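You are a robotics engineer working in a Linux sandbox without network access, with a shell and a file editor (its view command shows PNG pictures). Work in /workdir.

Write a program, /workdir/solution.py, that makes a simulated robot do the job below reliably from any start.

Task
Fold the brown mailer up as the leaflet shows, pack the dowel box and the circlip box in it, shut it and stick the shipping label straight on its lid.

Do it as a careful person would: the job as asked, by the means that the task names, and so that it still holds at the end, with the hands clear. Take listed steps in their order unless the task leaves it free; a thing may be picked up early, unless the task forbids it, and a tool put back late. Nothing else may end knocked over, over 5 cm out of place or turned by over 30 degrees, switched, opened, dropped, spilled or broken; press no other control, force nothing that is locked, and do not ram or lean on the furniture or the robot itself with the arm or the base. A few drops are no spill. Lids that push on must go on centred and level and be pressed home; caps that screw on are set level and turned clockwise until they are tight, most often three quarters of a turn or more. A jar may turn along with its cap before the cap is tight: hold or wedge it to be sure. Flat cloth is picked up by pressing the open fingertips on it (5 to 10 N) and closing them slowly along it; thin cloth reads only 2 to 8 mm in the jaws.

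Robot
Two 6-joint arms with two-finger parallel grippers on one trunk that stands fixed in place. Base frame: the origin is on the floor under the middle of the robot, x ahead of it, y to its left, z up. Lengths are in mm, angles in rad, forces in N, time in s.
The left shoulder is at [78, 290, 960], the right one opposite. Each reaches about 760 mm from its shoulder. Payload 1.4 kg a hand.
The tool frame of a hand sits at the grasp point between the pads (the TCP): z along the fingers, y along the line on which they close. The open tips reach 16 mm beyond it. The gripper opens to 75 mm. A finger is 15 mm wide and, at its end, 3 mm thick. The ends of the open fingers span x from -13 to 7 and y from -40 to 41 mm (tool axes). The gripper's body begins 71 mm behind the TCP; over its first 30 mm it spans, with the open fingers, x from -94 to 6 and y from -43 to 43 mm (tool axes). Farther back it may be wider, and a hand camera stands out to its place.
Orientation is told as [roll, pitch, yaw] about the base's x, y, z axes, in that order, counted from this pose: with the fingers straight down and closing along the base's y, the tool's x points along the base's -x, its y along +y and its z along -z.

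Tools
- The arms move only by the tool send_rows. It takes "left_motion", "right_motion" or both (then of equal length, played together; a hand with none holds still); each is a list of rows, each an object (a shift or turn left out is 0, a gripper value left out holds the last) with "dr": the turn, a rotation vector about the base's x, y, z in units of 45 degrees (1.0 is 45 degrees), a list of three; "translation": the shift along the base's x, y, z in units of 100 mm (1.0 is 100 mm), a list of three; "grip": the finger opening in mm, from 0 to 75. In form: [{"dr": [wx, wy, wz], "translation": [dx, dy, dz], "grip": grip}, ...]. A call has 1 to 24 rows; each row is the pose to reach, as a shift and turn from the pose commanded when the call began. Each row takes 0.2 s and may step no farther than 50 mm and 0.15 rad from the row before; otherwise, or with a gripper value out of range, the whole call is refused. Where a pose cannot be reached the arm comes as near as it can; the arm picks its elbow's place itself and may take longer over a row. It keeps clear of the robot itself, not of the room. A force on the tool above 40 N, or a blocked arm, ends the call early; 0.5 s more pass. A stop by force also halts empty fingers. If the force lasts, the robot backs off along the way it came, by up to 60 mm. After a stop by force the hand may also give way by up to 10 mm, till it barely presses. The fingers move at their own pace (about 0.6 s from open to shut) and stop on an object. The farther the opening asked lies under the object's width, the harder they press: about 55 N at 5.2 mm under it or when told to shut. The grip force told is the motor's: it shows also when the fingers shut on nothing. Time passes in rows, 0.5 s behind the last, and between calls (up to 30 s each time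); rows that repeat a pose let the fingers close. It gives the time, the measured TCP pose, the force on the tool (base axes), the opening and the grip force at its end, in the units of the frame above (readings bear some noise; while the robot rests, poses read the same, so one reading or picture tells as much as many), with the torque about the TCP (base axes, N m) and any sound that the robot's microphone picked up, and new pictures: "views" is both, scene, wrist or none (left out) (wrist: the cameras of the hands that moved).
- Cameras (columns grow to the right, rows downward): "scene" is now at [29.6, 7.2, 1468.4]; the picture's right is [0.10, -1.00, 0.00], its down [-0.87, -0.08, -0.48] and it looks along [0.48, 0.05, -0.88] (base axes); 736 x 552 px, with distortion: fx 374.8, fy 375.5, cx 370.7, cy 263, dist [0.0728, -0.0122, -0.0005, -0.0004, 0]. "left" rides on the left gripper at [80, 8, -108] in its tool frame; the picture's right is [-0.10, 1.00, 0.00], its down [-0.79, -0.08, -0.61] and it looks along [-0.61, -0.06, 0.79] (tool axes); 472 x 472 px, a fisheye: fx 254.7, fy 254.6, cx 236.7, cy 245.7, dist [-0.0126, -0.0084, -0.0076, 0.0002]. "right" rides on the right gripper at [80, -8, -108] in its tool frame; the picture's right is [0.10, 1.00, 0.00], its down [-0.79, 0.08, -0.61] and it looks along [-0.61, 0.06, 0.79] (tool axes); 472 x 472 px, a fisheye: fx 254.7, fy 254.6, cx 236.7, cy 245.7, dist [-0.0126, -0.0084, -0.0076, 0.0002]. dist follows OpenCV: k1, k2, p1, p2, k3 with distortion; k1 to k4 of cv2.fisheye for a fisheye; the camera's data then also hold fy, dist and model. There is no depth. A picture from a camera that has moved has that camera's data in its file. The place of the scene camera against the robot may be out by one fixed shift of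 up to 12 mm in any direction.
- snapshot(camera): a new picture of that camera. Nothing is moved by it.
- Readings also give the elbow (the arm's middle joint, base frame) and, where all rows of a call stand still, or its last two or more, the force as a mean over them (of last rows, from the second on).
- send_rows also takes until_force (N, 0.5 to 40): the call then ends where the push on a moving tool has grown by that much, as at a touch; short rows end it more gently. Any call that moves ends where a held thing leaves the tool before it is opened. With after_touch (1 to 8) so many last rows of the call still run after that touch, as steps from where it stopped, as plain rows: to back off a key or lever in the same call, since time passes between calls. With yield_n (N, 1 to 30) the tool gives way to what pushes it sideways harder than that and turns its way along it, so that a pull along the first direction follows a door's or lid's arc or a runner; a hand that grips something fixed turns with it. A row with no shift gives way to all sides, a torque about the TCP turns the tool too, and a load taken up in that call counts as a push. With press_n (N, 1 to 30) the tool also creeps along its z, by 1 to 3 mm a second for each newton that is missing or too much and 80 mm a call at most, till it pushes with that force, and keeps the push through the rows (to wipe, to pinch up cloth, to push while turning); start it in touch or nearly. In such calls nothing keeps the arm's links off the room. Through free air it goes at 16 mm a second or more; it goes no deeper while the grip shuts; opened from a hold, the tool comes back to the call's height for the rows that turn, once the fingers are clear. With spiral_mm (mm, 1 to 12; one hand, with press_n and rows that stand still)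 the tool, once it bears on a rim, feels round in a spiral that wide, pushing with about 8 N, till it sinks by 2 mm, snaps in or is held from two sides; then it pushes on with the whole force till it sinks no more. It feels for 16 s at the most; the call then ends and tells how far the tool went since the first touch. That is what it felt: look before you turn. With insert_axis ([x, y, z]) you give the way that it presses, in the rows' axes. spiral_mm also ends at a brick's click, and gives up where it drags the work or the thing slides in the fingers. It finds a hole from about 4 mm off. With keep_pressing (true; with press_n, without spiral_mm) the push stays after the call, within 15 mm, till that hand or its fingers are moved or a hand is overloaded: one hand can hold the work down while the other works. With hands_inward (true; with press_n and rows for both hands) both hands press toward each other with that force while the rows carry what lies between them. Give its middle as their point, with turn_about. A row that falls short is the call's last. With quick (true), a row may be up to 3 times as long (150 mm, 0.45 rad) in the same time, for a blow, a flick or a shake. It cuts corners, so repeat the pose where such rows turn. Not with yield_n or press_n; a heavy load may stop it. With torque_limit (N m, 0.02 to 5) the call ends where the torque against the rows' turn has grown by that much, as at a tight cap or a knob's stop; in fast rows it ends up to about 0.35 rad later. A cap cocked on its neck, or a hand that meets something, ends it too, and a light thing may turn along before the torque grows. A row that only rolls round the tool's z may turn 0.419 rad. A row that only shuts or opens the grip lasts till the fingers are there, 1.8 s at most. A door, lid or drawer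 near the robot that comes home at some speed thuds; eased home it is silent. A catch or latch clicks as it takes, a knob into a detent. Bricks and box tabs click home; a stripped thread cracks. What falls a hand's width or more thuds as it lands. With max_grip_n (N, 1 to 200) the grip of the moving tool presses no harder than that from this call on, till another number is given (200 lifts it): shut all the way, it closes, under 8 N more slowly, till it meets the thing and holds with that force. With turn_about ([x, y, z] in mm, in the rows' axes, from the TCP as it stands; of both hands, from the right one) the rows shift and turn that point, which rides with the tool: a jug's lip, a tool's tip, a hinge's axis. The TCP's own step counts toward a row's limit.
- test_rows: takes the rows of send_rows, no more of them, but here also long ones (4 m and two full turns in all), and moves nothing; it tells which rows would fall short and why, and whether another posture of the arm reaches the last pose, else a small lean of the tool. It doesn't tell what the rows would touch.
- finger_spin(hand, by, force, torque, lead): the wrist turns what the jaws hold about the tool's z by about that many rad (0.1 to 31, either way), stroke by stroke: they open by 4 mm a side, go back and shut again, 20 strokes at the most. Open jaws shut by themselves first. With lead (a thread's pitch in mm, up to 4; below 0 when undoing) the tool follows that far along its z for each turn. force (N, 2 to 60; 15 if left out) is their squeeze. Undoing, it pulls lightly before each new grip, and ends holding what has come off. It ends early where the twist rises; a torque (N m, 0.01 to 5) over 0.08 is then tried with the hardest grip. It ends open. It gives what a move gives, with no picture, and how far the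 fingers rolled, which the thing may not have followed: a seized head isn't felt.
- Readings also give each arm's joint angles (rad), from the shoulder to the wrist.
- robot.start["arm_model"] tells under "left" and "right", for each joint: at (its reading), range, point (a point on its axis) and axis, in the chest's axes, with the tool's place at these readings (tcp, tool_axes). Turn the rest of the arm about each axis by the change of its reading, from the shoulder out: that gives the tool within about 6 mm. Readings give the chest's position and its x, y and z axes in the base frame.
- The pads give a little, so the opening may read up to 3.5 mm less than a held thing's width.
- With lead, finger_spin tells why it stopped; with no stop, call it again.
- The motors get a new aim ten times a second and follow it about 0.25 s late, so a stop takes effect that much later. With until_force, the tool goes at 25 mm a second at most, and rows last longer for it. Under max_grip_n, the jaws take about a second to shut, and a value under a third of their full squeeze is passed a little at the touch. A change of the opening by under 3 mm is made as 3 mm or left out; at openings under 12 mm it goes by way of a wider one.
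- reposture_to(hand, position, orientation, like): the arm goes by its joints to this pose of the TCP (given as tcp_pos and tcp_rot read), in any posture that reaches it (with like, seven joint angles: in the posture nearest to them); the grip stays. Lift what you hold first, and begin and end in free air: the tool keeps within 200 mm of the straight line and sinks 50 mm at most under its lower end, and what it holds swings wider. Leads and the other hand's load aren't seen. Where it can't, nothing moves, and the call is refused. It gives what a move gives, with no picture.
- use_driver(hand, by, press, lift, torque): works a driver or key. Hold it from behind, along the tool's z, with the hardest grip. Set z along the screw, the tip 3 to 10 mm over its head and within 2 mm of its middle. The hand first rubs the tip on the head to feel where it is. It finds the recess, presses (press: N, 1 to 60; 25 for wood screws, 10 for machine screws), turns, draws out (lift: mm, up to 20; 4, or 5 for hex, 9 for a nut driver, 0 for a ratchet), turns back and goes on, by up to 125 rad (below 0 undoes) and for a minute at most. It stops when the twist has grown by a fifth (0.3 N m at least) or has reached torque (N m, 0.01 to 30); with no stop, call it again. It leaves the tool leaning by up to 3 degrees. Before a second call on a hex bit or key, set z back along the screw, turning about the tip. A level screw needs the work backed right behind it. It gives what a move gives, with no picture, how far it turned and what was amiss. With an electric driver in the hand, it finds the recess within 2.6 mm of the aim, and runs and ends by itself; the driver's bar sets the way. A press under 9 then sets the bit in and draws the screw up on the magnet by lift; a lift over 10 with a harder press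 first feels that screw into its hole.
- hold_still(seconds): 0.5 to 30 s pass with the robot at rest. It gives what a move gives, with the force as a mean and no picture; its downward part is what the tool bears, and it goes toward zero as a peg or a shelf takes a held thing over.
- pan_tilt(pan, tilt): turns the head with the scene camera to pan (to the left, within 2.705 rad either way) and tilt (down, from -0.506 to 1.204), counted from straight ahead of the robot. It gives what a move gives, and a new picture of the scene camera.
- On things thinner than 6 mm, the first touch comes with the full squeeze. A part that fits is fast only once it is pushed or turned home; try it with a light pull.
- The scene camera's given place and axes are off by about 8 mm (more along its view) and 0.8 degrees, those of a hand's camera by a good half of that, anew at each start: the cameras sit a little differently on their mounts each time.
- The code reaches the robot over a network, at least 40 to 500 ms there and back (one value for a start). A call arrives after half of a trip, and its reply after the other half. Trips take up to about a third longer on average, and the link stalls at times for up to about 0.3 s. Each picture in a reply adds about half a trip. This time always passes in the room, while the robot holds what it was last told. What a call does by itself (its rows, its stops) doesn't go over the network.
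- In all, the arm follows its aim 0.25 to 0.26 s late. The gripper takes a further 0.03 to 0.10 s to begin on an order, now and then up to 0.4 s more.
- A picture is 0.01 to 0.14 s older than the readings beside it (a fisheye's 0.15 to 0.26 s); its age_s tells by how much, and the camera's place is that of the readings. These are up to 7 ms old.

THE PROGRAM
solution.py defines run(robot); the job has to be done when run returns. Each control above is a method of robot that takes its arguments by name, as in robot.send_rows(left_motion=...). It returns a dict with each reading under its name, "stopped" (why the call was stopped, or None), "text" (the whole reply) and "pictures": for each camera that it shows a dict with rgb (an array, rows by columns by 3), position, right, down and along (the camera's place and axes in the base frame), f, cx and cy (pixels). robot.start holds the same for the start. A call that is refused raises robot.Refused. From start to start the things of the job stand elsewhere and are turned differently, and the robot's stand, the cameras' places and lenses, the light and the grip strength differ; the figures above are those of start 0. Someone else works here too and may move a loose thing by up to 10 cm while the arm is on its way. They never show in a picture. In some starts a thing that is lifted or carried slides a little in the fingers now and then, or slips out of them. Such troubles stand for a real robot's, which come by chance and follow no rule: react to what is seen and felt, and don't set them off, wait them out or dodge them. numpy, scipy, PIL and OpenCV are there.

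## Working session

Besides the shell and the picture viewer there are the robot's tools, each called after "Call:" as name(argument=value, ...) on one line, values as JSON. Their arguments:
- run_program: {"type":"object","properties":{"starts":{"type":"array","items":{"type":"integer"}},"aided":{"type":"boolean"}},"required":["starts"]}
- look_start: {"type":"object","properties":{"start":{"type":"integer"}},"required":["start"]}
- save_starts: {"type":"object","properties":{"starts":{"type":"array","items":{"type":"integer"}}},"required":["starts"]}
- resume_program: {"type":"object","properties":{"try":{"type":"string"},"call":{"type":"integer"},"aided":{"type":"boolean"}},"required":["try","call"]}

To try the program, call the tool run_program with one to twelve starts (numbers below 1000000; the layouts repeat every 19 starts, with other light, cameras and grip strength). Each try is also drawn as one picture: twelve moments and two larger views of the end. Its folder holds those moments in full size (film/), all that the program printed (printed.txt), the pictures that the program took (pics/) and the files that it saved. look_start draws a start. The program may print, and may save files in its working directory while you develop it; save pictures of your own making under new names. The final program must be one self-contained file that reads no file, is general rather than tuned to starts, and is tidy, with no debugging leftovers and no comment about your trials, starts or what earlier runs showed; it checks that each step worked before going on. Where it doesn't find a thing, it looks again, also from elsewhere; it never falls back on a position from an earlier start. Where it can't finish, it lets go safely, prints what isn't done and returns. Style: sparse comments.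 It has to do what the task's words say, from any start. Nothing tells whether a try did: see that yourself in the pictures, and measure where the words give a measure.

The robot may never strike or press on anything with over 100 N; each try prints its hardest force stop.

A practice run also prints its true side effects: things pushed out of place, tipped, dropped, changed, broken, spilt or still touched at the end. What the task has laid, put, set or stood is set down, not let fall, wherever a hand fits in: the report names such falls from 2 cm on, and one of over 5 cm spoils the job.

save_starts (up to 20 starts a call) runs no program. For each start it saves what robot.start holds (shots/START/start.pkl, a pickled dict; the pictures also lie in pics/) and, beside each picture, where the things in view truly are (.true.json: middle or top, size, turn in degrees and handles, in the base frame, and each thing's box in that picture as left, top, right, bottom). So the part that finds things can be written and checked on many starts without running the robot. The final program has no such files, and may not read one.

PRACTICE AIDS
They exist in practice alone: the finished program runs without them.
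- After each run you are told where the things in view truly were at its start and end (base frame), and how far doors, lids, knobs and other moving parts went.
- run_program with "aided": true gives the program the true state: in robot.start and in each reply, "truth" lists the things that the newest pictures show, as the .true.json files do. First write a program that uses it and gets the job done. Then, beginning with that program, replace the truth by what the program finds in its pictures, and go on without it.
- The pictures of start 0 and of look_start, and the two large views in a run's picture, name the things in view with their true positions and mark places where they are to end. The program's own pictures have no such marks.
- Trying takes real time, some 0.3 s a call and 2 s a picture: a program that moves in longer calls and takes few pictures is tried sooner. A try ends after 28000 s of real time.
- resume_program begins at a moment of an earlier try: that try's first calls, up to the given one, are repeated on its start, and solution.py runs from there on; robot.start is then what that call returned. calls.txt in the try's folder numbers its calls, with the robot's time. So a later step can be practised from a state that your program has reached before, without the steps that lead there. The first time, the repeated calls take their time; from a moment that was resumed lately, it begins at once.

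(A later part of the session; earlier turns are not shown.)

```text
truly, at the start (base frame, mm): brown mailer middle [323.0, 43.0, 741.0], turned -91.0 degrees; dowel box middle [564.0, -256.0, 748.0], turned -102.0 degrees; brown mailer inside top [327.0, 42.0, 743.0], turned -91.0 degrees; circlip box middle [464.0, -216.0, 749.0], turned -3.0 degrees; shipping label middle [511.0, 326.0, 815.0], turned -60.0 degrees; brown mailer left outer wall middle [325.0, 162.0, 741.0], turned to -0.0 degrees (shut 90.0, open 0.0); brown mailer left wall top middle [326.0, 195.0, 741.0], turned to 0.0 degrees (shut 90.0, open 0.0); brown mailer left back ear middle [408.0, 150.0, 741.0], turned to 0.0 degrees (shut 90.0, open 0.0); brown mailer left inner wall middle [326.0, 229.0, 741.0], turned to 0.0 degrees (shut 90.0, open 0.0); brown mailer left front ear middle [242.0, 153.0, 741.0], turned to -0.0 degrees (shut 90.0, open 0.0); brown mailer back wall middle [408.0, 41.0, 741.0], turned to -0.0 degrees (shut 90.0, open 0.0); brown mailer left lid wing middle [493.0, 139.0, 741.0], turned to 0.0 degrees (shut 90.0, open 0.0); brown mailer front wall middle [239.0, 44.0, 741.0], turned to 0.0 degrees (shut 90.0, open 0.0); brown mailer lid middle [491.0, 40.0, 741.0], turned to -0.0 degrees (shut 90.0, open 0.0); label feeder middle [549.0, 348.0, 777.0], turned -60.0 degrees; brown mailer right back ear middle [404.0, -68.0, 741.0], turned to 0.0 degrees (shut 90.0, open 0.0)
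truly, at the end (base frame, mm): brown mailer middle [326.0, -14.0, 741.0], turned -96.0 degrees; dowel box middle [327.0, -48.0, 751.0], turned 176.0 degrees; circlip box middle [333.0, 18.0, 752.0], turned -5.0 degrees; shipping label middle [511.0, 326.0, 815.0], turned -60.0 degrees; brown mailer right wall top middle [317.0, -99.0, 803.0], turned to 86.5 degrees (shut 90.0, open 0.0); brown mailer right lid wing middle [316.0, -85.0, 816.0], turned to 103.1 degrees (shut 90.0, open 0.0); brown mailer left wall top middle [334.0, 71.0, 802.0], turned to 90.6 degrees (shut 90.0, open 0.0); brown mailer right outer wall middle [317.0, -102.0, 772.0], turned to 89.6 degrees (shut 90.0, open 0.0); brown mailer right inner wall middle [318.0, -95.0, 773.0], turned to 92.8 degrees (shut 90.0, open 0.0); brown mailer left lid wing middle [330.0, 58.0, 816.0], turned to 103.2 degrees (shut 90.0, open 0.0); brown mailer left outer wall middle [334.0, 74.0, 772.0], turned to 89.6 degrees (shut 90.0, open 0.0); brown mailer left inner wall middle [334.0, 67.0, 772.0], turned to 88.7 degrees (shut 90.0, open 0.0); brown mailer lid middle [336.0, -15.0, 833.0], turned to 53.0 degrees (shut 90.0, open 0.0); brown mailer tuck flap middle [270.0, -8.0, 877.0], turned to 7.1 degrees (shut 90.0, open 0.0); brown mailer back wall middle [379.0, -19.0, 772.0], turned to 91.2 degrees (shut 90.0, open 0.0); label feeder middle [549.0, 348.0, 777.0], turned -60.0 degrees
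truly, parts that move: brown mailer left outer wall turns from 90 (shut) to 0 (open) degrees: -0 at the start, -0 to 90.4 on the way, 89.6 at the end; brown mailer left wall top turns from 90 (shut) to 0 (open) degrees: 0 at the start, 0 to 98.7 on the way, 90.6 at the end; brown mailer left back ear turns from 90 (shut) to 0 (open) degrees: 0 at the start, -29.7 to 155.3 on the way, 89.5 at the end; brown mailer left inner wall turns from 90 (shut) to 0 (open) degrees: 0 at the start, 0 to 112.5 on the way, 88.7 at the end; brown mailer left front ear turns from 90 (shut) to 0 (open) degrees: -0 at the start, -75 to 157.6 on the way, 89.5 at the end; brown mailer back wall turns from 90 (shut) to 0 (open) degrees: -0 at the start, -0 to 149.1 on the way, 91.2 at the end; brown mailer left lid wing turns from 90 (shut) to 0 (open) degrees: 0 at the start, -1.5 to 172 on the way, 103.2 at the end; brown mailer front wall turns from 90 (shut) to 0 (open) degrees: 0 at the start, 0 to 160.1 on the way, 90.5 at the end
FAILED 10 shutting the lid the lid is not shut call 302

start 78: the program ran to its end; ended at 722 s after 283 calls; force stops 0; side effects: none; picture: runs/108_start78/film.png
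truly, at the start (base frame, mm): brown mailer middle [426.0, -30.0, 741.0], turned -83.0 degrees; dowel box middle [580.0, -194.0, 748.0], turned 133.0 degrees; brown mailer inside top [430.0, -30.0, 743.0], turned -83.0 degrees; circlip box middle [374.0, -335.0, 749.0], turned -161.0 degrees; shipping label middle [502.0, 404.0, 815.0], turned -96.0 degrees; brown mailer left front ear middle [329.0, 67.0, 741.0], turned to -0.0 degrees (shut 90.0, open 0.0); brown mailer left wall top middle [406.0, 121.0, 741.0], turned to 0.0 degrees (shut 90.0, open 0.0); brown mailer left outer wall middle [410.0, 88.0, 741.0], turned to -0.0 degrees (shut 90.0, open 0.0); brown mailer left inner wall middle [401.0, 154.0, 741.0], turned to 0.0 degrees (shut 90.0, open 0.0); brown mailer front wall middle [342.0, -41.0, 741.0], turned to 0.0 degrees (shut 90.0, open 0.0); brown mailer right front ear middle [357.0, -149.0, 741.0], turned to -0.0 degrees (shut 90.0, open 0.0); brown mailer left back ear middle [494.0, 88.0, 741.0], turned to 0.0 degrees (shut 90.0, open 0.0); brown mailer right outer wall middle [441.0, -148.0, 741.0], turned to -0.0 degrees (shut 90.0, open 0.0); brown mailer right wall top middle [446.0, -182.0, 741.0], turned to 0.0 degrees (shut 90.0, open 0.0); brown mailer right inner wall middle [450.0, -215.0, 741.0], turned to 0.0 degrees (shut 90.0, open 0.0); brown mailer back wall middle [510.0, -19.0, 741.0], turned to -0.0 degrees (shut 90.0, open 0.0)
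truly, at the end (base frame, mm): brown mailer middle [365.0, -4.0, 741.0], turned -97.0 degrees; dowel box middle [371.0, -31.0, 751.0], turned 173.0 degrees; circlip box middle [375.0, 29.0, 752.0], turned 172.0 degrees; shipping label middle [502.0, 404.0, 815.0], turned -96.0 degrees; brown mailer right wall top middle [354.0, -88.0, 803.0], turned to 85.0 degrees (shut 90.0, open 0.0); brown mailer right lid wing middle [352.0, -75.0, 815.0], turned to 101.8 degrees (shut 90.0, open 0.0); brown mailer left wall top middle [375.0, 81.0, 802.0], turned to 92.1 degrees (shut 90.0, open 0.0); brown mailer right outer wall middle [353.0, -92.0, 772.0], turned to 89.6 degrees (shut 90.0, open 0.0); brown mailer left lid wing middle [371.0, 68.0, 815.0], turned to 103.1 degrees (shut 90.0, open 0.0); brown mailer right inner wall middle [354.0, -84.0, 773.0], turned to 94.3 degrees (shut 90.0, open 0.0); brown mailer left outer wall middle [376.0, 84.0, 772.0], turned to 89.6 degrees (shut 90.0, open 0.0); brown mailer left inner wall middle [375.0, 77.0, 772.0], turned to 87.3 degrees (shut 90.0, open 0.0); brown mailer lid middle [375.0, -5.0, 833.0], turned to 53.3 degrees (shut 90.0, open 0.0); brown mailer tuck flap middle [308.0, 3.0, 875.0], turned to 8.8 degrees (shut 90.0, open 0.0); brown mailer back wall middle [418.0, -11.0, 772.0], turned to 91.2 degrees (shut 90.0, open 0.0); label feeder middle [545.0, 399.0, 777.0], turned -96.0 degrees
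truly, parts that move: brown mailer left front ear turns from 90 (shut) to 0 (open) degrees: -0 at the start, -74.7 to 155.8 on the way, 89.5 at the end; brown mailer left wall top turns from 90 (shut) to 0 (open) degrees: 0 at the start, 0 to 96.4 on the way, 92.1 at the end; brown mailer left outer wall turns from 90 (shut) to 0 (open) degrees: -0 at the start, -0 to 90.4 on the way, 89.6 at the end; brown mailer left inner wall turns from 90 (shut) to 0 (open) degrees: 0 at the start, -0.8 to 111.7 on the way, 87.3 at the end; brown mailer front wall turns from 90 (shut) to 0 (open) degrees: 0 at the start, 0 to 160 on the way, 90.5 at the end; brown mailer right front ear turns from 90 (shut) to 0 (open) degrees: -0 at the start, -74.7 to 155.9 on the way, 89.5 at the end; brown mailer left back ear turns from 90 (shut) to 0 (open) degrees: 0 at the start, -32 to 135.1 on the way, 89.5 at the end; brown mailer right outer wall turns from 90 (shut) to 0 (open) degrees: -0 at the start, -0 to 90.4 on the way, 89.6 at the end
FAILED 10 shutting the lid the lid is not shut call 280

start 79: the program ran to its end; ended at 895 s after 393 calls; force stops 1, the hardest at 40 N; side effects: none; picture: runs/108_start79/film.png
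truly, at the start (base frame, mm): brown mailer middle [405.0, -4.0, 741.0], turned 164.0 degrees; dowel box middle [577.0, -271.0, 748.0], turned -169.0 degrees; brown mailer inside top [404.0, -8.0, 743.0], turned 164.0 degrees; circlip box middle [307.0, -302.0, 749.0], turned 154.0 degrees; shipping label middle [455.0, 355.0, 815.0], turned -127.0 degrees; brown mailer lid middle [358.0, -165.0, 741.0], turned to -0.0 degrees (shut 90.0, open 0.0); ignition lead middle [400.0, 489.0, 745.0]; ignition lead middle [400.0, 544.0, 745.0]; lead boot middle [249.0, 495.0, 749.0], turned -90.0 degrees; brown mailer tuck flap middle [336.0, -241.0, 741.0], turned to -0.0 degrees (shut 90.0, open 0.0); lead boot middle [249.0, 550.0, 749.0], turned -90.0 degrees; brown mailer back wall middle [381.0, -85.0, 741.0], turned to -0.0 degrees (shut 90.0, open 0.0); brown mailer right lid wing middle [263.0, -137.0, 741.0], turned to 0.0 degrees (shut 90.0, open 0.0); brown mailer left lid wing middle [454.0, -192.0, 741.0], turned to 0.0 degrees (shut 90.0, open 0.0); ignition lead middle [400.0, 599.0, 745.0]; lead boot middle [249.0, 605.0, 749.0], turned -90.0 degrees
truly, at the end (base frame, mm): brown mailer middle [409.0, -6.0, 741.0], turned -85.0 degrees; brown mailer inside top [413.0, -6.0, 743.0], turned -85.0 degrees; circlip box middle [411.0, 25.0, 752.0], turned -176.0 degrees; shipping label middle [413.0, -20.0, 803.0], turned -85.0 degrees; lead boot middle [249.0, 495.0, 749.0], turned -90.0 degrees; lead boot middle [249.0, 550.0, 749.0], turned -90.0 degrees; lead boot middle [249.0, 605.0, 749.0], turned -90.0 degrees; ignition lead middle [400.0, 489.0, 745.0]; ignition lead middle [400.0, 544.0, 745.0]; ignition lead middle [400.0, 599.0, 745.0];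 label feeder middle [489.0, 329.0, 777.0], turned -127.0 degrees; lead boot middle [551.0, 495.0, 749.0], turned -90.0 degrees; lead boot middle [551.0, 550.0, 749.0], turned -90.0 degrees; brown mailer right wall top middle [417.0, -91.0, 802.0], turned to 92.1 degrees (shut 90.0, open 0.0); brown mailer right front ear middle [386.0, -94.0, 771.0], turned to 89.5 degrees (shut 90.0, open 0.0); lead boot middle [551.0, 605.0, 749.0], turned -90.0 degrees
truly, parts that move: brown mailer lid turns from 90 (shut) to 0 (open) degrees: -0 at the start, -55.8 to 91.4 on the way, 91.4 at the end; brown mailer tuck flap turns from 90 (shut) to 0 (open) degrees: -0 at the start, -0 to 115.4 on the way, 88.1 at the end; brown mailer back wall turns from 90 (shut) to 0 (open) degrees: -0 at the start, -0 to 149.1 on the way, 91.1 at the end; brown mailer right lid wing turns from 90 (shut) to 0 (open) degrees: 0 at the start, -1.5 to 172 on the way, 103.1 at the end; brown mailer left lid wing turns from 90 (shut) to 0 (open) degrees: 0 at the start, -1.5 to 172 on the way, 103.1 at the end; brown mailer right front ear turns from 90 (shut) to 0 (open) degrees: -0 at the start, -75.4 to 155.2 on the way, 89.5 at the end; brown mailer right back ear turns from 90 (shut) to 0 (open) degrees: 0 at the start, -30 to 126.1 on the way, 89.5 at the end; brown mailer right wall top turns from 90 (shut) to 0 (open) degrees: 0 at the start, 0 to 99.2 on the way, 92.1 at the end
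end

start 81: the program ran to its end; ended at 939 s after 367 calls; force stops 0; side effects: none; picture: runs/108_start81/film.png
truly, at the start (base frame, mm): brown mailer middle [460.0, 105.0, 741.0], turned -105.0 degrees; dowel box middle [629.0, -118.0, 748.0], turned -35.0 degrees; brown mailer inside top [463.0, 104.0, 743.0], turned -105.0 degrees; circlip box middle [600.0, -224.0, 749.0], turned -100.0 degrees; shipping label middle [566.0, 466.0, 815.0], turned -122.0 degrees; brown mailer left front ear middle [408.0, 232.0, 741.0], turned to -0.0 degrees (shut 90.0, open 0.0); brown mailer right inner wall middle [410.0, -74.0, 741.0], turned to 0.0 degrees (shut 90.0, open 0.0); brown mailer front wall middle [378.0, 128.0, 741.0], turned to 0.0 degrees (shut 90.0, open 0.0); brown mailer right wall top middle [419.0, -42.0, 741.0], turned to 0.0 degrees (shut 90.0, open 0.0); brown mailer right front ear middle [351.0, 22.0, 741.0], turned to -0.0 degrees (shut 90.0, open 0.0); brown mailer right outer wall middle [428.0, -10.0, 741.0], turned to -0.0 degrees (shut 90.0, open 0.0); brown mailer left outer wall middle [491.0, 220.0, 741.0], turned to -0.0 degrees (shut 90.0, open 0.0); brown mailer left wall top middle [500.0, 253.0, 741.0], turned to 0.0 degrees (shut 90.0, open 0.0); brown mailer left inner wall middle [509.0, 285.0, 741.0], turned to 0.0 degrees (shut 90.0, open 0.0); brown mailer right back ear middle [511.0, -22.0, 741.0], turned to 0.0 degrees (shut 90.0, open 0.0); brown mailer left back ear middle [568.0, 188.0, 741.0], turned to 0.0 degrees (shut 90.0, open 0.0)
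truly, at the end (base frame, mm): brown mailer middle [410.0, -21.0, 741.0], turned -95.0 degrees; dowel box middle [568.0, -191.0, 748.0], turned 45.0 degrees; brown mailer inside top [414.0, -22.0, 743.0], turned -95.0 degrees; circlip box middle [416.0, 13.0, 752.0], turned 176.0 degrees; shipping label middle [566.0, 466.0, 815.0], turned -122.0 degrees; lead boot middle [399.0, 595.0, 749.0], turned -90.0 degrees; lead boot middle [399.0, 650.0, 749.0], turned -90.0 degrees; lead boot middle [399.0, 705.0, 749.0], turned -90.0 degrees; brown mailer right wall top middle [402.0, -106.0, 802.0], turned to 91.8 degrees (shut 90.0, open 0.0); brown mailer right lid wing middle [474.0, -127.0, 851.0], turned to -0.6 degrees (shut 90.0, open 0.0); ignition lead middle [550.0, 589.0, 745.0]; label feeder middle [603.0, 443.0, 777.0], turned -122.0 degrees; brown mailer right outer wall middle [401.0, -109.0, 772.0], turned to 89.6 degrees (shut 90.0, open 0.0); brown mailer right inner wall middle [402.0, -102.0, 772.0], turned to 87.5 degrees (shut 90.0, open 0.0)
truly, parts that move: brown mailer left front ear turns from 90 (shut) to 0 (open) degrees: -0 at the start, -76.1 to 154.5 on the way, 89.5 at the end; brown mailer right inner wall turns from 90 (shut) to 0 (open) degrees: 0 at the start, 0 to 109.3 on the way, 87.5 at the end; brown mailer front wall turns from 90 (shut) to 0 (open) degrees: 0 at the start, -1.8 to 160.4 on the way, 91.2 at the end; brown mailer right wall top turns from 90 (shut) to 0 (open) degrees: 0 at the start, 0 to 98.9 on the way, 91.8 at the end; brown mailer right front ear turns from 90 (shut) to 0 (open) degrees: -0 at the start, -76.1 to 154.8 on the way, 89.5 at the end; brown mailer right outer wall turns from 90 (shut) to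 0 (open) degrees: -0 at the start, -0 to 90.5 on the way, 89.6 at the end; brown mailer left outer wall turns from 90 (shut) to 0 (open) degrees: -0 at the start, -0 to 90.4 on the way, 89.6 at the end; brown mailer left wall top turns from 90 (shut) to 0 (open) degrees: 0 at the start, 0 to 98.8 on the way, 85.5 at the end
FAILED 8 packing the dowel box was not found call 364

start 82: the program ran to its end; ended at 730 s after 348 calls; force stops 0; side effects: none; picture: runs/108_start82/film.png
truly, at the start (base frame, mm): brown mailer middle [277.0, 10.0, 741.0], turned -81.0 degrees; dowel box middle [508.0, -240.0, 748.0], turned 139.0 degrees; brown mailer inside top [281.0, 11.0, 743.0], turned -81.0 degrees; circlip box middle [401.0, -318.0, 749.0], turned 117.0 degrees; shipping label middle [383.0, 297.0, 815.0], turned -53.0 degrees; brown mailer left outer wall middle [258.0, 128.0, 741.0], turned to -0.0 degrees (shut 90.0, open 0.0); brown mailer left wall top middle [253.0, 161.0, 741.0], turned to 0.0 degrees (shut 90.0, open 0.0); brown mailer left front ear middle [177.0, 105.0, 741.0], turned to -0.0 degrees (shut 90.0, open 0.0); brown mailer left back ear middle [342.0, 131.0, 741.0], turned to 0.0 degrees (shut 90.0, open 0.0); brown mailer front wall middle [194.0, -3.0, 741.0], turned to -0.0 degrees (shut 90.0, open 0.0); brown mailer back wall middle [360.0, 24.0, 741.0], turned to -0.0 degrees (shut 90.0, open 0.0); brown mailer left inner wall middle [247.0, 194.0, 741.0], turned to 0.0 degrees (shut 90.0, open 0.0); brown mailer left lid wing middle [427.0, 135.0, 741.0], turned to 0.0 degrees (shut 90.0, open 0.0); brown mailer lid middle [442.0, 37.0, 741.0], turned to -0.0 degrees (shut 90.0, open 0.0); brown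 mailer right outer wall middle [295.0, -107.0, 741.0], turned to -0.0 degrees (shut 90.0, open 0.0); brown mailer right front ear middle [212.0, -110.0, 741.0], turned to -0.0 degrees (shut 90.0, open 0.0)
truly, at the end (base frame, mm): brown mailer middle [382.0, -54.0, 741.0], turned -88.0 degrees; brown mailer inside top [386.0, -54.0, 743.0], turned -88.0 degrees; shipping label middle [387.0, -77.0, 802.0], turned -89.0 degrees; lead boot middle [249.0, 495.0, 749.0], turned -90.0 degrees; lead boot middle [249.0, 550.0, 749.0], turned -90.0 degrees; lead boot middle [249.0, 605.0, 749.0], turned -90.0 degrees; ignition lead middle [400.0, 489.0, 745.0]; label feeder middle [417.0, 323.0, 777.0], turned -53.0 degrees; ignition lead middle [400.0, 544.0, 745.0]; ignition lead middle [400.0, 599.0, 745.0]; brown mailer right wall top middle [386.0, -140.0, 803.0], turned to 90.3 degrees (shut 90.0, open 0.0); brown mailer right front ear middle [355.0, -141.0, 771.0], turned to 89.5 degrees (shut 90.0, open 0.0); brown mailer right outer wall middle [386.0, -143.0, 772.0], turned to 89.5 degrees (shut 90.0, open 0.0); brown mailer right inner wall middle [386.0, -136.0, 773.0], turned to 89.1 degrees (shut 90.0, open 0.0); lead boot middle [551.0, 495.0, 749.0], turned -90.0 degrees; brown mailer right lid wing middle [386.0, -126.0, 778.0], turned to 102.9 degrees (shut 90.0, open 0.0)
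truly, parts that move: brown mailer left outer wall turns from 90 (shut) to 0 (open) degrees: -0 at the start, -0 to 90.5 on the way, 89.5 at the end; brown mailer left wall top turns from 90 (shut) to 0 (open) degrees: 0 at the start, 0 to 98.5 on the way, 89 at the end; brown mailer left front ear turns from 90 (shut) to 0 (open) degrees: -0 at the start, -75.6 to 155.1 on the way, 89.5 at the end; brown mailer left back ear turns from 90 (shut) to 0 (open) degrees: 0 at the start, -26.6 to 154.1 on the way, 89.5 at the end; brown mailer front wall turns from 90 (shut) to 0 (open) degrees: -0 at the start, -0 to 160.3 on the way, 89.4 at the end; brown mailer back wall turns from 90 (shut) to 0 (open) degrees: -0 at the start, -0 to 147.8 on the way, 91.1 at the end; brown mailer left inner wall turns from 90 (shut) to 0 (open) degrees: 0 at the start, 0 to 106.2 on the way, 90.3 at the end; brown mailer left lid wing turns from 90 (shut) to 0 (open) degrees: 0 at the start, -1.5 to 172 on the way, 103 at the end
end

start 84: the program ran to its end; ended at 679 s after 309 calls; force stops 0; side effects: none; picture: runs/108_start84/film.png
truly, at the start (base frame, mm): brown mailer middle [363.0, -17.0, 741.0], turned -109.0 degrees; dowel box middle [456.0, -320.0, 748.0], turned 109.0 degrees; brown mailer inside top [366.0, -19.0, 743.0], turned -109.0 degrees; circlip box middle [302.0, -329.0, 749.0], turned -26.0 degrees; shipping label middle [492.0, 254.0, 815.0], turned -79.0 degrees; brown mailer right inner wall middle [301.0, -193.0, 741.0], turned to 0.0 degrees (shut 90.0, open 0.0); brown mailer right wall top middle [312.0, -162.0, 741.0], turned to 0.0 degrees (shut 90.0, open 0.0); brown mailer front wall middle [283.0, 11.0,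 741.0], turned to 0.0 degrees (shut 90.0, open 0.0); brown mailer left front ear middle [320.0, 113.0, 741.0], turned to -0.0 degrees (shut 90.0, open 0.0); brown mailer right outer wall middle [323.0, -130.0, 741.0], turned to -0.0 degrees (shut 90.0, open 0.0); brown mailer right back ear middle [405.0, -147.0, 741.0], turned to 0.0 degrees (shut 90.0, open 0.0); brown mailer left outer wall middle [402.0, 95.0, 741.0], turned to -0.0 degrees (shut 90.0, open 0.0); brown mailer right front ear middle [248.0, -92.0, 741.0], turned to -0.0 degrees (shut 90.0, open 0.0); brown mailer left wall top middle [413.0, 127.0, 741.0], turned to 0.0 degrees (shut 90.0, open 0.0); brown mailer right lid wing middle [488.0, -166.0, 741.0], turned to 0.0 degrees (shut 90.0, open 0.0); brown mailer left inner wall middle [424.0, 158.0, 741.0], turned to 0.0 degrees (shut 90.0, open 0.0)
truly, at the end (base frame, mm): brown mailer middle [345.0, -5.0, 741.0], turned -92.0 degrees; dowel box middle [347.0, -35.0, 751.0], turned -1.0 degrees; circlip box middle [344.0, 28.0, 752.0], turned -2.0 degrees; shipping label middle [492.0, 254.0, 815.0], turned -79.0 degrees; label feeder middle [534.0, 262.0, 777.0], turned -79.0 degrees; brown mailer right wall top middle [341.0, -90.0, 802.0], turned to 92.6 degrees (shut 90.0, open 0.0); brown mailer left wall top middle [348.0, 81.0, 803.0], turned to 89.8 degrees (shut 90.0, open 0.0); brown mailer right lid wing middle [339.0, -76.0, 816.0], turned to 103.1 degrees (shut 90.0, open 0.0); brown mailer left lid wing middle [344.0, 67.0, 816.0], turned to 103.1 degrees (shut 90.0, open 0.0); brown mailer left outer wall middle [348.0, 84.0, 772.0], turned to 89.6 degrees (shut 90.0, open 0.0); brown mailer right outer wall middle [341.0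, -93.0, 772.0], turned to 89.6 degrees (shut 90.0, open 0.0); brown mailer left inner wall middle [348.0, 77.0, 773.0], turned to 89.5 degrees (shut 90.0, open 0.0); brown mailer right inner wall middle [341.0, -86.0, 772.0], turned to 86.8 degrees (shut 90.0, open 0.0); brown mailer lid middle [355.0, -5.0, 833.0], turned to 53.2 degrees (shut 90.0, open 0.0); brown mailer tuck flap middle [289.0, -2.0, 876.0], turned to 7.2 degrees (shut 90.0, open 0.0); brown mailer back wall middle [398.0, -7.0, 772.0], turned to 91.2 degrees (shut 90.0, open 0.0)
truly, parts that move: brown mailer right inner wall turns from 90 (shut) to 0 (open) degrees: 0 at the start, -0.9 to 102.7 on the way, 86.8 at the end; brown mailer right wall top turns from 90 (shut) to 0 (open) degrees: 0 at the start, 0 to 94.4 on the way, 92.6 at the end; brown mailer front wall turns from 90 (shut) to 0 (open) degrees: 0 at the start, 0 to 160.2 on the way, 90.5 at the end; brown mailer left front ear turns from 90 (shut) to 0 (open) degrees: -0 at the start, -75.5 to 154.6 on the way, 89.5 at the end; brown mailer right outer wall turns from 90 (shut) to 0 (open) degrees: -0 at the start, -0 to 90.4 on the way, 89.6 at the end; brown mailer right back ear turns from 90 (shut) to 0 (open) degrees: 0 at the start, -30.2 to 136.4 on the way, 89.5 at the end; brown mailer left outer wall turns from 90 (shut) to 0 (open) degrees: -0 at the start, -0 to 90.5 on the way, 89.6 at the end; brown mailer right front ear turns from 90 (shut) to 0 (open) degrees: -0 at the start, -75.5 to 149.1 on the way, 89.5 at the end
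FAILED 10 shutting the lid the lid is not shut call 306

start 86: the program ran to its end; ended at 708 s after 318 calls; force stops 0; side effects: none; picture: runs/108_start86/film.png
truly, at the start (base frame, mm): brown mailer middle [251.0, -86.0, 741.0], turned -64.0 degrees; dowel box middle [408.0, -221.0, 748.0], turned -75.0 degrees; brown mailer inside top [254.0, -84.0, 743.0], turned -64.0 degrees; circlip box middle [539.0, -240.0, 749.0], turned -155.0 degrees; shipping label middle [429.0, 332.0, 815.0], turned -82.0 degrees; brown mailer left back ear middle [279.0, 48.0, 741.0], turned to 0.0 degrees (shut 90.0, open 0.0); brown mailer left outer wall middle [200.0, 21.0, 741.0], turned to -0.0 degrees (shut 90.0, open 0.0); brown mailer left lid wing middle [359.0, 76.0, 741.0], turned to 0.0 degrees (shut 90.0, open 0.0); brown mailer left wall top middle [185.0, 52.0, 741.0], turned to 0.0 degrees (shut 90.0, open 0.0); brown mailer left inner wall middle [171.0, 82.0, 741.0], turned to 0.0 degrees (shut 90.0, open 0.0); brown mailer back wall middle [327.0, -50.0, 741.0], turned to -0.0 degrees (shut 90.0, open 0.0); brown mailer lid middle [402.0, -14.0, 741.0], turned to -0.0 degrees (shut 90.0, open 0.0); brown mailer left front ear middle [129.0, -24.0, 741.0], turned to -0.0 degrees (shut 90.0, open 0.0); brown mailer right outer wall middle [302.0, -194.0, 741.0], turned to -0.0 degrees (shut 90.0, open 0.0); brown mailer right wall top middle [317.0, -224.0, 741.0], turned to 0.0 degrees (shut 90.0, open 0.0); brown mailer right back ear middle [373.0, -149.0, 741.0], turned to 0.0 degrees (shut 90.0, open 0.0)
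truly, at the end (base frame, mm): brown mailer middle [333.0, -8.0, 741.0], turned -92.0 degrees; dowel box middle [340.0, -39.0, 751.0], turned 179.0 degrees; circlip box middle [342.0, 26.0, 752.0], turned 178.0 degrees; shipping label middle [429.0, 332.0, 815.0], turned -82.0 degrees; brown mailer right wall top middle [329.0, -93.0, 803.0], turned to 88.5 degrees (shut 90.0, open 0.0); brown mailer right lid wing middle [326.0, -80.0, 815.0], turned to 103.1 degrees (shut 90.0, open 0.0); brown mailer left wall top middle [336.0, 77.0, 803.0], turned to 87.9 degrees (shut 90.0, open 0.0); brown mailer left lid wing middle [333.0, 64.0, 815.0], turned to 103.1 degrees (shut 90.0, open 0.0); brown mailer left outer wall middle [336.0, 80.0, 772.0], turned to 89.6 degrees (shut 90.0, open 0.0); brown mailer right outer wall middle [329.0, -96.0, 772.0], turned to 89.6 degrees (shut 90.0, open 0.0); brown mailer left inner wall middle [336.0, 73.0, 773.0], turned to 91.4 degrees (shut 90.0, open 0.0); brown mailer right inner wall middle [329.0, -89.0, 773.0], turned to 90.8 degrees (shut 90.0, open 0.0); label feeder middle [472.0, 338.0, 777.0], turned -82.0 degrees; brown mailer lid middle [342.0, -8.0, 833.0], turned to 53.2 degrees (shut 90.0, open 0.0); brown mailer back wall middle [386.0, -10.0, 772.0], turned to 91.2 degrees (shut 90.0, open 0.0); brown mailer tuck flap middle [276.0, -6.0, 876.0], turned to 7.0 degrees (shut 90.0, open 0.0)
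truly, parts that move: brown mailer left back ear turns from 90 (shut) to 0 (open) degrees: 0 at the start, -27.8 to 154 on the way, 89.5 at the end; brown mailer left outer wall turns from 90 (shut) to 0 (open) degrees: -0 at the start, -0 to 90.5 on the way, 89.6 at the end; brown mailer left lid wing turns from 90 (shut) to 0 (open) degrees: 0 at the start, -1.5 to 172 on the way, 103.1 at the end; brown mailer left wall top turns from 90 (shut) to 0 (open) degrees: 0 at the start, 0 to 98.9 on the way, 87.9 at the end; brown mailer left inner wall turns from 90 (shut) to 0 (open) degrees: 0 at the start, 0 to 109.3 on the way, 91.4 at the end; brown mailer back wall turns from 90 (shut) to 0 (open) degrees: -0 at the start, -0 to 148.5 on the way, 91.2 at the end; brown mailer lid turns from 90 (shut) to 0 (open) degrees: -0 at the start, -54.9 to 87.8 on the way, 53.2 at the end; brown mailer left front ear turns from 90 (shut) to 0 (open) degrees: -0 at the start, -73.4 to 157.2 on the way, 89.5 at the end
FAILED 10 shutting the lid the lid is not shut call 315

start 88: the program ran to its end; ended at 739 s after 341 calls; force stops 0; side effects: none; picture: runs/108_start88/film.png
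truly, at the start (base frame, mm): brown mailer middle [341.0, -92.0, 741.0], turned -82.0 degrees; dowel box middle [571.0, -263.0, 748.0], turned 113.0 degrees; brown mailer inside top [345.0, -91.0, 743.0], turned -82.0 degrees; circlip box middle [466.0, -300.0, 749.0], turned 80.0 degrees; shipping label middle [381.0, 283.0, 815.0], turned -91.0 degrees; brown mailer right inner wall middle [366.0, -276.0, 741.0], turned to 0.0 degrees (shut 90.0, open 0.0); brown mailer left front ear middle [244.0, 5.0, 741.0], turned to -0.0 degrees (shut 90.0, open 0.0); brown mailer right wall top middle [361.0, -243.0, 741.0], turned to 0.0 degrees (shut 90.0, open 0.0); brown mailer left outer wall middle [325.0, 26.0, 741.0], turned to -0.0 degrees (shut 90.0, open 0.0); brown mailer left wall top middle [321.0, 60.0, 741.0], turned to 0.0 degrees (shut 90.0, open 0.0); brown mailer left inner wall middle [316.0, 93.0, 741.0], turned to 0.0 degrees (shut 90.0, open 0.0); brown mailer right outer wall middle [357.0, -210.0, 741.0], turned to -0.0 degrees (shut 90.0, open 0.0); brown mailer right back ear middle [438.0, -188.0, 741.0], turned to 0.0 degrees (shut 90.0, open 0.0); brown mailer front wall middle [258.0, -103.0, 741.0], turned to 0.0 degrees (shut 90.0, open 0.0); brown mailer right front ear middle [273.0, -211.0, 741.0], turned to -0.0 degrees (shut 90.0, open 0.0); brown mailer left back ear middle [409.0, 27.0, 741.0], turned to 0.0 degrees (shut 90.0, open 0.0)
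truly, at the end (base frame, mm): brown mailer middle [388.0, -64.0, 741.0], turned -89.0 degrees; dowel box middle [388.0, -95.0, 751.0], turned 2.0 degrees; brown mailer inside top [392.0, -64.0, 743.0], turned -89.0 degrees; shipping label middle [393.0, -79.0, 802.0], turned -88.0 degrees; lead boot middle [299.0, 495.0, 749.0], turned -90.0 degrees; lead boot middle [299.0, 550.0, 749.0], turned -90.0 degrees; lead boot middle [299.0, 605.0, 749.0], turned -90.0 degrees; label feeder middle [424.0, 283.0, 777.0], turned -91.0 degrees; ignition lead middle [450.0, 489.0, 745.0]; ignition lead middle [450.0, 544.0, 745.0]; ignition lead middle [450.0, 599.0, 745.0]; brown mailer right wall top middle [389.0, -150.0, 802.0], turned to 92.2 degrees (shut 90.0, open 0.0); brown mailer right front ear middle [359.0, -150.0, 771.0], turned to 89.5 degrees (shut 90.0, open 0.0); brown mailer right outer wall middle [389.0, -153.0, 772.0], turned to 89.6 degrees (shut 90.0, open 0.0); brown mailer right inner wall middle [389.0, -146.0, 772.0], turned to 87.1 degrees (shut 90.0, open 0.0); brown mailer right lid wing middle [390.0, -136.0, 778.0], turned to 103.0 degrees (shut 90.0, open 0.0)
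truly, parts that move: brown mailer right inner wall turns from 90 (shut) to 0 (open) degrees: 0 at the start, 0 to 106.3 on the way, 87.1 at the end; brown mailer left front ear turns from 90 (shut) to 0 (open) degrees: -0 at the start, -75.7 to 157.2 on the way, 89.5 at the end; brown mailer right wall top turns from 90 (shut) to 0 (open) degrees: 0 at the start, 0 to 96.8 on the way, 92.2 at the end; brown mailer left outer wall turns from 90 (shut) to 0 (open) degrees: -0 at the start, -0 to 90.5 on the way, 89.6 at the end; brown mailer left wall top turns from 90 (shut) to 0 (open) degrees: 0 at the start, 0 to 98.7 on the way, 83.2 at the end; brown mailer left inner wall turns from 90 (shut) to 0 (open) degrees: 0 at the start, 0 to 106.9 on the way, 96.1 at the end; brown mailer right outer wall turns from 90 (shut) to 0 (open) degrees: -0 at the start, -0 to 90.5 on the way, 89.6 at the end; brown mailer right back ear turns from 90 (shut) to 0 (open) degrees: 0 at the start, -27.9 to 146.2 on the way, 89.5 at the end
end

start 89: the program ran to its end; ended at 722 s after 329 calls; force stops 0; side effects: none; picture: runs/108_start89/film.png
truly, at the start (base frame, mm): brown mailer middle [409.0, 54.0, 741.0], turned 119.0 degrees; dowel box middle [445.0, -316.0, 748.0], turned 100.0 degrees; brown mailer inside top [406.0, 52.0, 743.0], turned 119.0 degrees; circlip box middle [320.0, -271.0, 749.0], turned -19.0 degrees; shipping label middle [598.0, 270.0, 815.0], turned -63.0 degrees; brown mailer right back ear middle [284.0, 109.0, 741.0], turned to 0.0 degrees (shut 90.0, open 0.0); brown mailer right outer wall middle [352.0, 158.0, 741.0], turned to -0.0 degrees (shut 90.0, open 0.0); brown mailer right wall top middle [335.0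, 188.0, 741.0], turned to 0.0 degrees (shut 90.0, open 0.0); brown mailer right inner wall middle [319.0, 217.0, 741.0], turned to 0.0 degrees (shut 90.0, open 0.0); brown mailer left lid wing middle [311.0, -114.0, 741.0], turned to 0.0 degrees (shut 90.0, open 0.0); brown mailer back wall middle [335.0, 13.0, 741.0], turned to -0.0 degrees (shut 90.0, open 0.0); brown mailer right lid wing middle [214.0, 59.0, 741.0], turned to 0.0 degrees (shut 90.0, open 0.0); brown mailer right front ear middle [429.0, 189.0, 741.0], turned to -0.0 degrees (shut 90.0, open 0.0); brown mailer left back ear middle [389.0, -81.0, 741.0], turned to 0.0 degrees (shut 90.0, open 0.0); brown mailer lid middle [263.0, -27.0, 741.0], turned to -0.0 degrees (shut 90.0, open 0.0); brown mailer front wall middle [483.0, 95.0, 741.0], turned to 0.0 degrees (shut 90.0, open 0.0)
truly, at the end (base frame, mm): brown mailer middle [346.0, 17.0, 741.0], turned -98.0 degrees; dowel box middle [346.0, -17.0, 751.0], turned -8.0 degrees; circlip box middle [352.0, 48.0, 752.0], turned -7.0 degrees; shipping label middle [598.0, 270.0, 815.0], turned -63.0 degrees; brown mailer right wall top middle [334.0, -67.0, 802.0], turned to 92.8 degrees (shut 90.0, open 0.0); brown mailer left wall top middle [357.0, 101.0, 802.0], turned to 90.5 degrees (shut 90.0, open 0.0); brown mailer right lid wing middle [333.0, -54.0, 816.0], turned to 103.1 degrees (shut 90.0, open 0.0); brown mailer left lid wing middle [353.0, 89.0, 816.0], turned to 103.1 degrees (shut 90.0, open 0.0); brown mailer left outer wall middle [358.0, 105.0, 772.0], turned to 89.6 degrees (shut 90.0, open 0.0); brown mailer right outer wall middle [333.0, -71.0, 772.0], turned to 89.6 degrees (shut 90.0, open 0.0); brown mailer right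 inner wall middle [334.0, -64.0, 772.0], turned to 86.6 degrees (shut 90.0, open 0.0); brown mailer lid middle [356.0, 16.0, 833.0], turned to 53.0 degrees (shut 90.0, open 0.0); label feeder middle [636.0, 289.0, 777.0], turned -63.0 degrees; brown mailer back wall middle [399.0, 10.0, 772.0], turned to 91.2 degrees (shut 90.0, open 0.0); brown mailer tuck flap middle [290.0, 25.0, 876.0], turned to 8.7 degrees (shut 90.0, open 0.0); brown mailer front wall middle [292.0, 24.0, 772.0], turned to 90.5 degrees (shut 90.0, open 0.0)
truly, parts that move: brown mailer right back ear turns from 90 (shut) to 0 (open) degrees: 0 at the start, -24.4 to 131 on the way, 89.5 at the end; brown mailer right outer wall turns from 90 (shut) to 0 (open) degrees: -0 at the start, -0 to 90.4 on the way, 89.6 at the end; brown mailer right wall top turns from 90 (shut) to 0 (open) degrees: 0 at the start, 0 to 99.3 on the way, 92.8 at the end; brown mailer right inner wall turns from 90 (shut) to 0 (open) degrees: 0 at the start, -0.2 to 104.9 on the way, 86.6 at the end; brown mailer left lid wing turns from 90 (shut) to 0 (open) degrees: 0 at the start, -1.5 to 172 on the way, 103.1 at the end; brown mailer back wall turns from 90 (shut) to 0 (open) degrees: -0 at the start, -0 to 147 on the way, 91.2 at the end; brown mailer right lid wing turns from 90 (shut) to 0 (open) degrees: 0 at the start, -1.5 to 172 on the way, 103.1 at the end; brown mailer right front ear turns from 90 (shut) to 0 (open) degrees: -0 at the start, -73.3 to 155.2 on the way, 89.5 at the end
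FAILED 10 shutting the lid the lid is not shut call 326
```

```bash
cd /workdir; for s in 76 78 84 58; do echo "#### $s"; sed -n '/== 10/,/== 11/p' runs/108_start$s/log.txt | grep -E "tuck|!!" | sed 's/shut_lid.fold_tuck//; s/  */ /g' | cut -c1-150 | head -22; done
```

```text
#### 76
282 R[ 15. 72. 203.] lag[ 4. -3. -1.] f[ 1. -1. -1.] g68.5 holdlag[-14. -4. -10.] F=0.0 M373,-10,-94 
283 /push_tuck R[ 15. 46. 203.] lag[ 3. 0. -5.] f[1. 4. 1.] g68.2 holdlag[-14. -5. -11.] F=3.0 M373,-10,-94 tf=12
284 /push_tuck R[ 15. 32. 197.] lag[ 3. 11. 1.] f[0. 3. 3.] g68.2 holdlag[-14. -5. -11.] F=2.8 M373,-10,-94 tf=14
285 /push_tuck R[ 15. 30. 195.] lag[4. 8. 1.] f[1. 5. 4.] g68.2 holdlag[-14. -6. -11.] F=4.7 M373,-10,-94 
286 /push_tuck R[ 15. 25. 190.] lag[ 3. 11. 0.] f[1. 5. 6.] g68.2 holdlag[-14. -7. -11.] F=6.0 M373,-11,-94 lid=4
287 /push_tuck R[ 15. 22. 186.] lag[ 2. 13. -1.] f[1. 4. 6.] g68.0 holdlag[-14. -7. -10.] F=7.4 M373,-11,-94 tf=18
288 /push_tuck R[ 15. 20. 180.] lag[ 2. 16. -1.] f[-0. 4. 5.] g68.0 holdlag[-13. -9. -11.] F=8.6 M373,-11,-94 
289 /push_tuck R[ 15. 18. 174.] lag[ 3. 20. -3.] f[-1. 3. 8.] g68.0 holdlag[-13. -9. -11.] F=9.5 M373,-11,-94 tf=21
290 /push_tuck R[ 15. 17. 162.] lag[ 4. 26. 2.] f[-0. 3. 11.] g68.2 holdlag[-13. -10. -11.] F=9.6 M373,-11,-94 
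291 /push_tuck R[ 15. 23. 147.] lag[ 5. 26. -0.] f[0. 3. 7.] g34.8 holdlag[-13. -10. -11.] F=7.2 M373,-11,-94 tf=27
#### 78
259 R[ 15. 72. 203.] lag[ 1. -0. 1.] f[ 1. -3. -1.] g68.4 holdlag[-13. -2. -7.] F=0.0 M405,-4,-92 
260 /push_tuck R[ 15. 46. 203.] lag[ 0. -0. -5.] f[1. 4. 0.] g68.2 holdlag[-13. -3. -7.] F=3.0 M405,-4,-92 tf=13
261 /push_tuck R[ 15. 32. 197.] lag[ 1. 10. 1.] f[0. 4. 3.] g68.2 holdlag[-12. -5. -7.] F=2.8 M405,-4,-92 
262 /push_tuck R[ 15. 29. 194.] lag[0. 9. 1.] f[-1. 4. 5.] g68.0 holdlag[-12. -6. -8.] F=4.4 M405,-4,-92 tf=16
263 /push_tuck R[ 15. 25. 190.] lag[ 0. 11. 3.] f[0. 5. 6.] g68.0 holdlag[-12. -6. -7.] F=5.9 M405,-4,-92 
264 /push_tuck R[ 15. 23. 187.] lag[-0. 12. 3.] f[1. 5. 7.] g68.0 holdlag[-12. -7. -7.] F=7.8 M405,-4,-92 lid=3
265 /push_tuck R[ 15. 21. 184.] lag[-1. 13. 0.] f[1. 5. 8.] g68.0 holdlag[-12. -7. -7.] F=9.5 M405,-4,-92 tf=20
266 /push_tuck R[ 15. 19. 180.] lag[-0. 17. -1.] f[0. 5. 9.] g68.0 holdlag[-12. -7. -7.] F=10.8 M405,-4,-92 
267 /push_tuck R[ 15. 18. 174.] lag[ 0. 22. -3.] f[-2. 6. 10.] g68.0 holdlag[-12. -7. -7.] F=11.0 M405,-4,-92 tf=23
268 /push_tuck R[ 15. 17. 162.] lag[ 2. 27. 1.] f[-0. 4. 12.] g68.0 holdlag[-12. -8. -7.] F=11.0 M405,-5,-92 
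269 /push_tuck R[ 15. 23. 147.] lag[ 5. 28. -0.] f[-1. 4. 9.] g34.2 holdlag[-12. -8. -8.] F=8.1 M405,-5,-92 tf=30
#### 84
285 R[ 15. 72. 203.] lag[ 2. -3. 1.] f[ 1. -3. -0.] g67.8 holdlag[-9. -3. -7.] F=0.0 M377,-6,-90 
286 /push_tuck R[ 15. 46. 203.] lag[ 1. -2. -5.] f[ 1. 1. -2.] g67.5 holdlag[-8. -4. -8.] F=3.0 M377,-6,-90 tf=11
287 /push_tuck R[ 15. 31. 196.] lag[1. 9. 3.] f[-2. 6. 2.] g67.5 holdlag[-8. -5. -7.] F=2.4 M377,-6,-90 
288 /push_tuck R[ 15. 27. 193.] lag[ 1. 10. 4.] f[-0. 5. 5.] g67.5 holdlag[-8. -5. -7.] F=4.2 M377,-6,-90 tf=14
289 /push_tuck R[ 15. 25. 190.] lag[ 1. 10. 3.] f[1. 4. 5.] g67.5 holdlag[-8. -6. -7.] F=6.1 M377,-6,-90 
290 /push_tuck R[ 15. 23. 187.] lag[ 0. 12. 1.] f[0. 6. 6.] g67.2 holdlag[-8. -7. -8.] F=7.8 M377,-6,-90 lid=4 tf=18
291 /push_tuck R[ 15. 20. 183.] lag[ 1. 15. -1.] f[0. 6. 8.] g67.2 holdlag[-8. -8. -8.] F=9.3 M377,-6,-90 
292 /push_tuck R[ 15. 18. 177.] lag[ 1. 18. -2.] f[-1. 5. 8.] g67.2 holdlag[-8. -8. -8.] F=10.4 M377,-6,-90 tf=21
293 /push_tuck R[ 15. 17. 169.] lag[ 3. 23. -4.] f[-1. 4. 8.] g67.5 holdlag[-8. -9. -8.] F=11.0 M377,-6,-90 
294 /push_tuck R[ 15. 21. 151.] lag[ 4. 23. 12.] f[ 2. 2. 16.] g67.5 holdlag[-8. -9. -8.] F=10.5 M377,-7,-90 
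295 /push_tuck R[ 15. 23. 147.] lag[ 5. 25. 0.] f[-0. 5. 8.] g34.8 holdlag[-7. -9. -9.] F=8.2 M377,-7,-90 tf=27
#### 58
300 R[ 15. 72. 203.] lag[ 3. -5. -2.] f[ 1. -1. -1.] g68.2 holdlag[-13. -5. -9.] F=0.0 M395,-10,-93 
301 /push_tuck R[ 15. 46. 203.] lag[-1. 1. -3.] f[1. 4. 1.] g68.2 holdlag[-13. -5. -9.] F=3.0 M395,-10,-93 tf=11
302 /push_tuck R[ 15. 33. 198.] lag[-1. 10. 1.] f[-1. 4. 3.] g68.2 holdlag[-13. -6. -10.] F=3.0 M395,-10,-93 tf=14
303 /push_tuck R[ 15. 30. 195.] lag[-0. 9. 2.] f[0. 3. 4.] g67.9 holdlag[-14. -8. -10.] F=4.8 M395,-10,-93 
304 /push_tuck R[ 15. 26. 191.] lag[ 0. 1. -2.] f[1. 4. 6.] g67.9 holdlag[-13. -7. -10.] F=6.4 M395,-10,-93 tf=36
305 /push_tuck R[ 15. 19. 179.] lag[ 1. -1. -5.] f[-0. 4. 4.] g68.2 holdlag[-14. -8. -10.] F=6.3 M395,-10,-93 tf=72
306 /push_tuck R[ 15. 18. 160.] lag[2. 1. 1.] f[-0. -1. 6.] g68.2 holdlag[-12. -8. -9.] F=5.3 M395,-10,-93 tf=94
307 /push_tuck R[ 15. 21. 151.] lag[ 7. -8. -6.] f[ 1. -1. 3.] g68.2 holdlag[-13. -7. -9.] F=5.5 M395,-10,-93 tf=115
308 /push_tuck R[ 15. 23. 147.] lag[ 3. -6. 1.] f[1. 1. 6.] g35.1 holdlag[-13. -7. -9.] F=3.4 M396,-11,-93 
```

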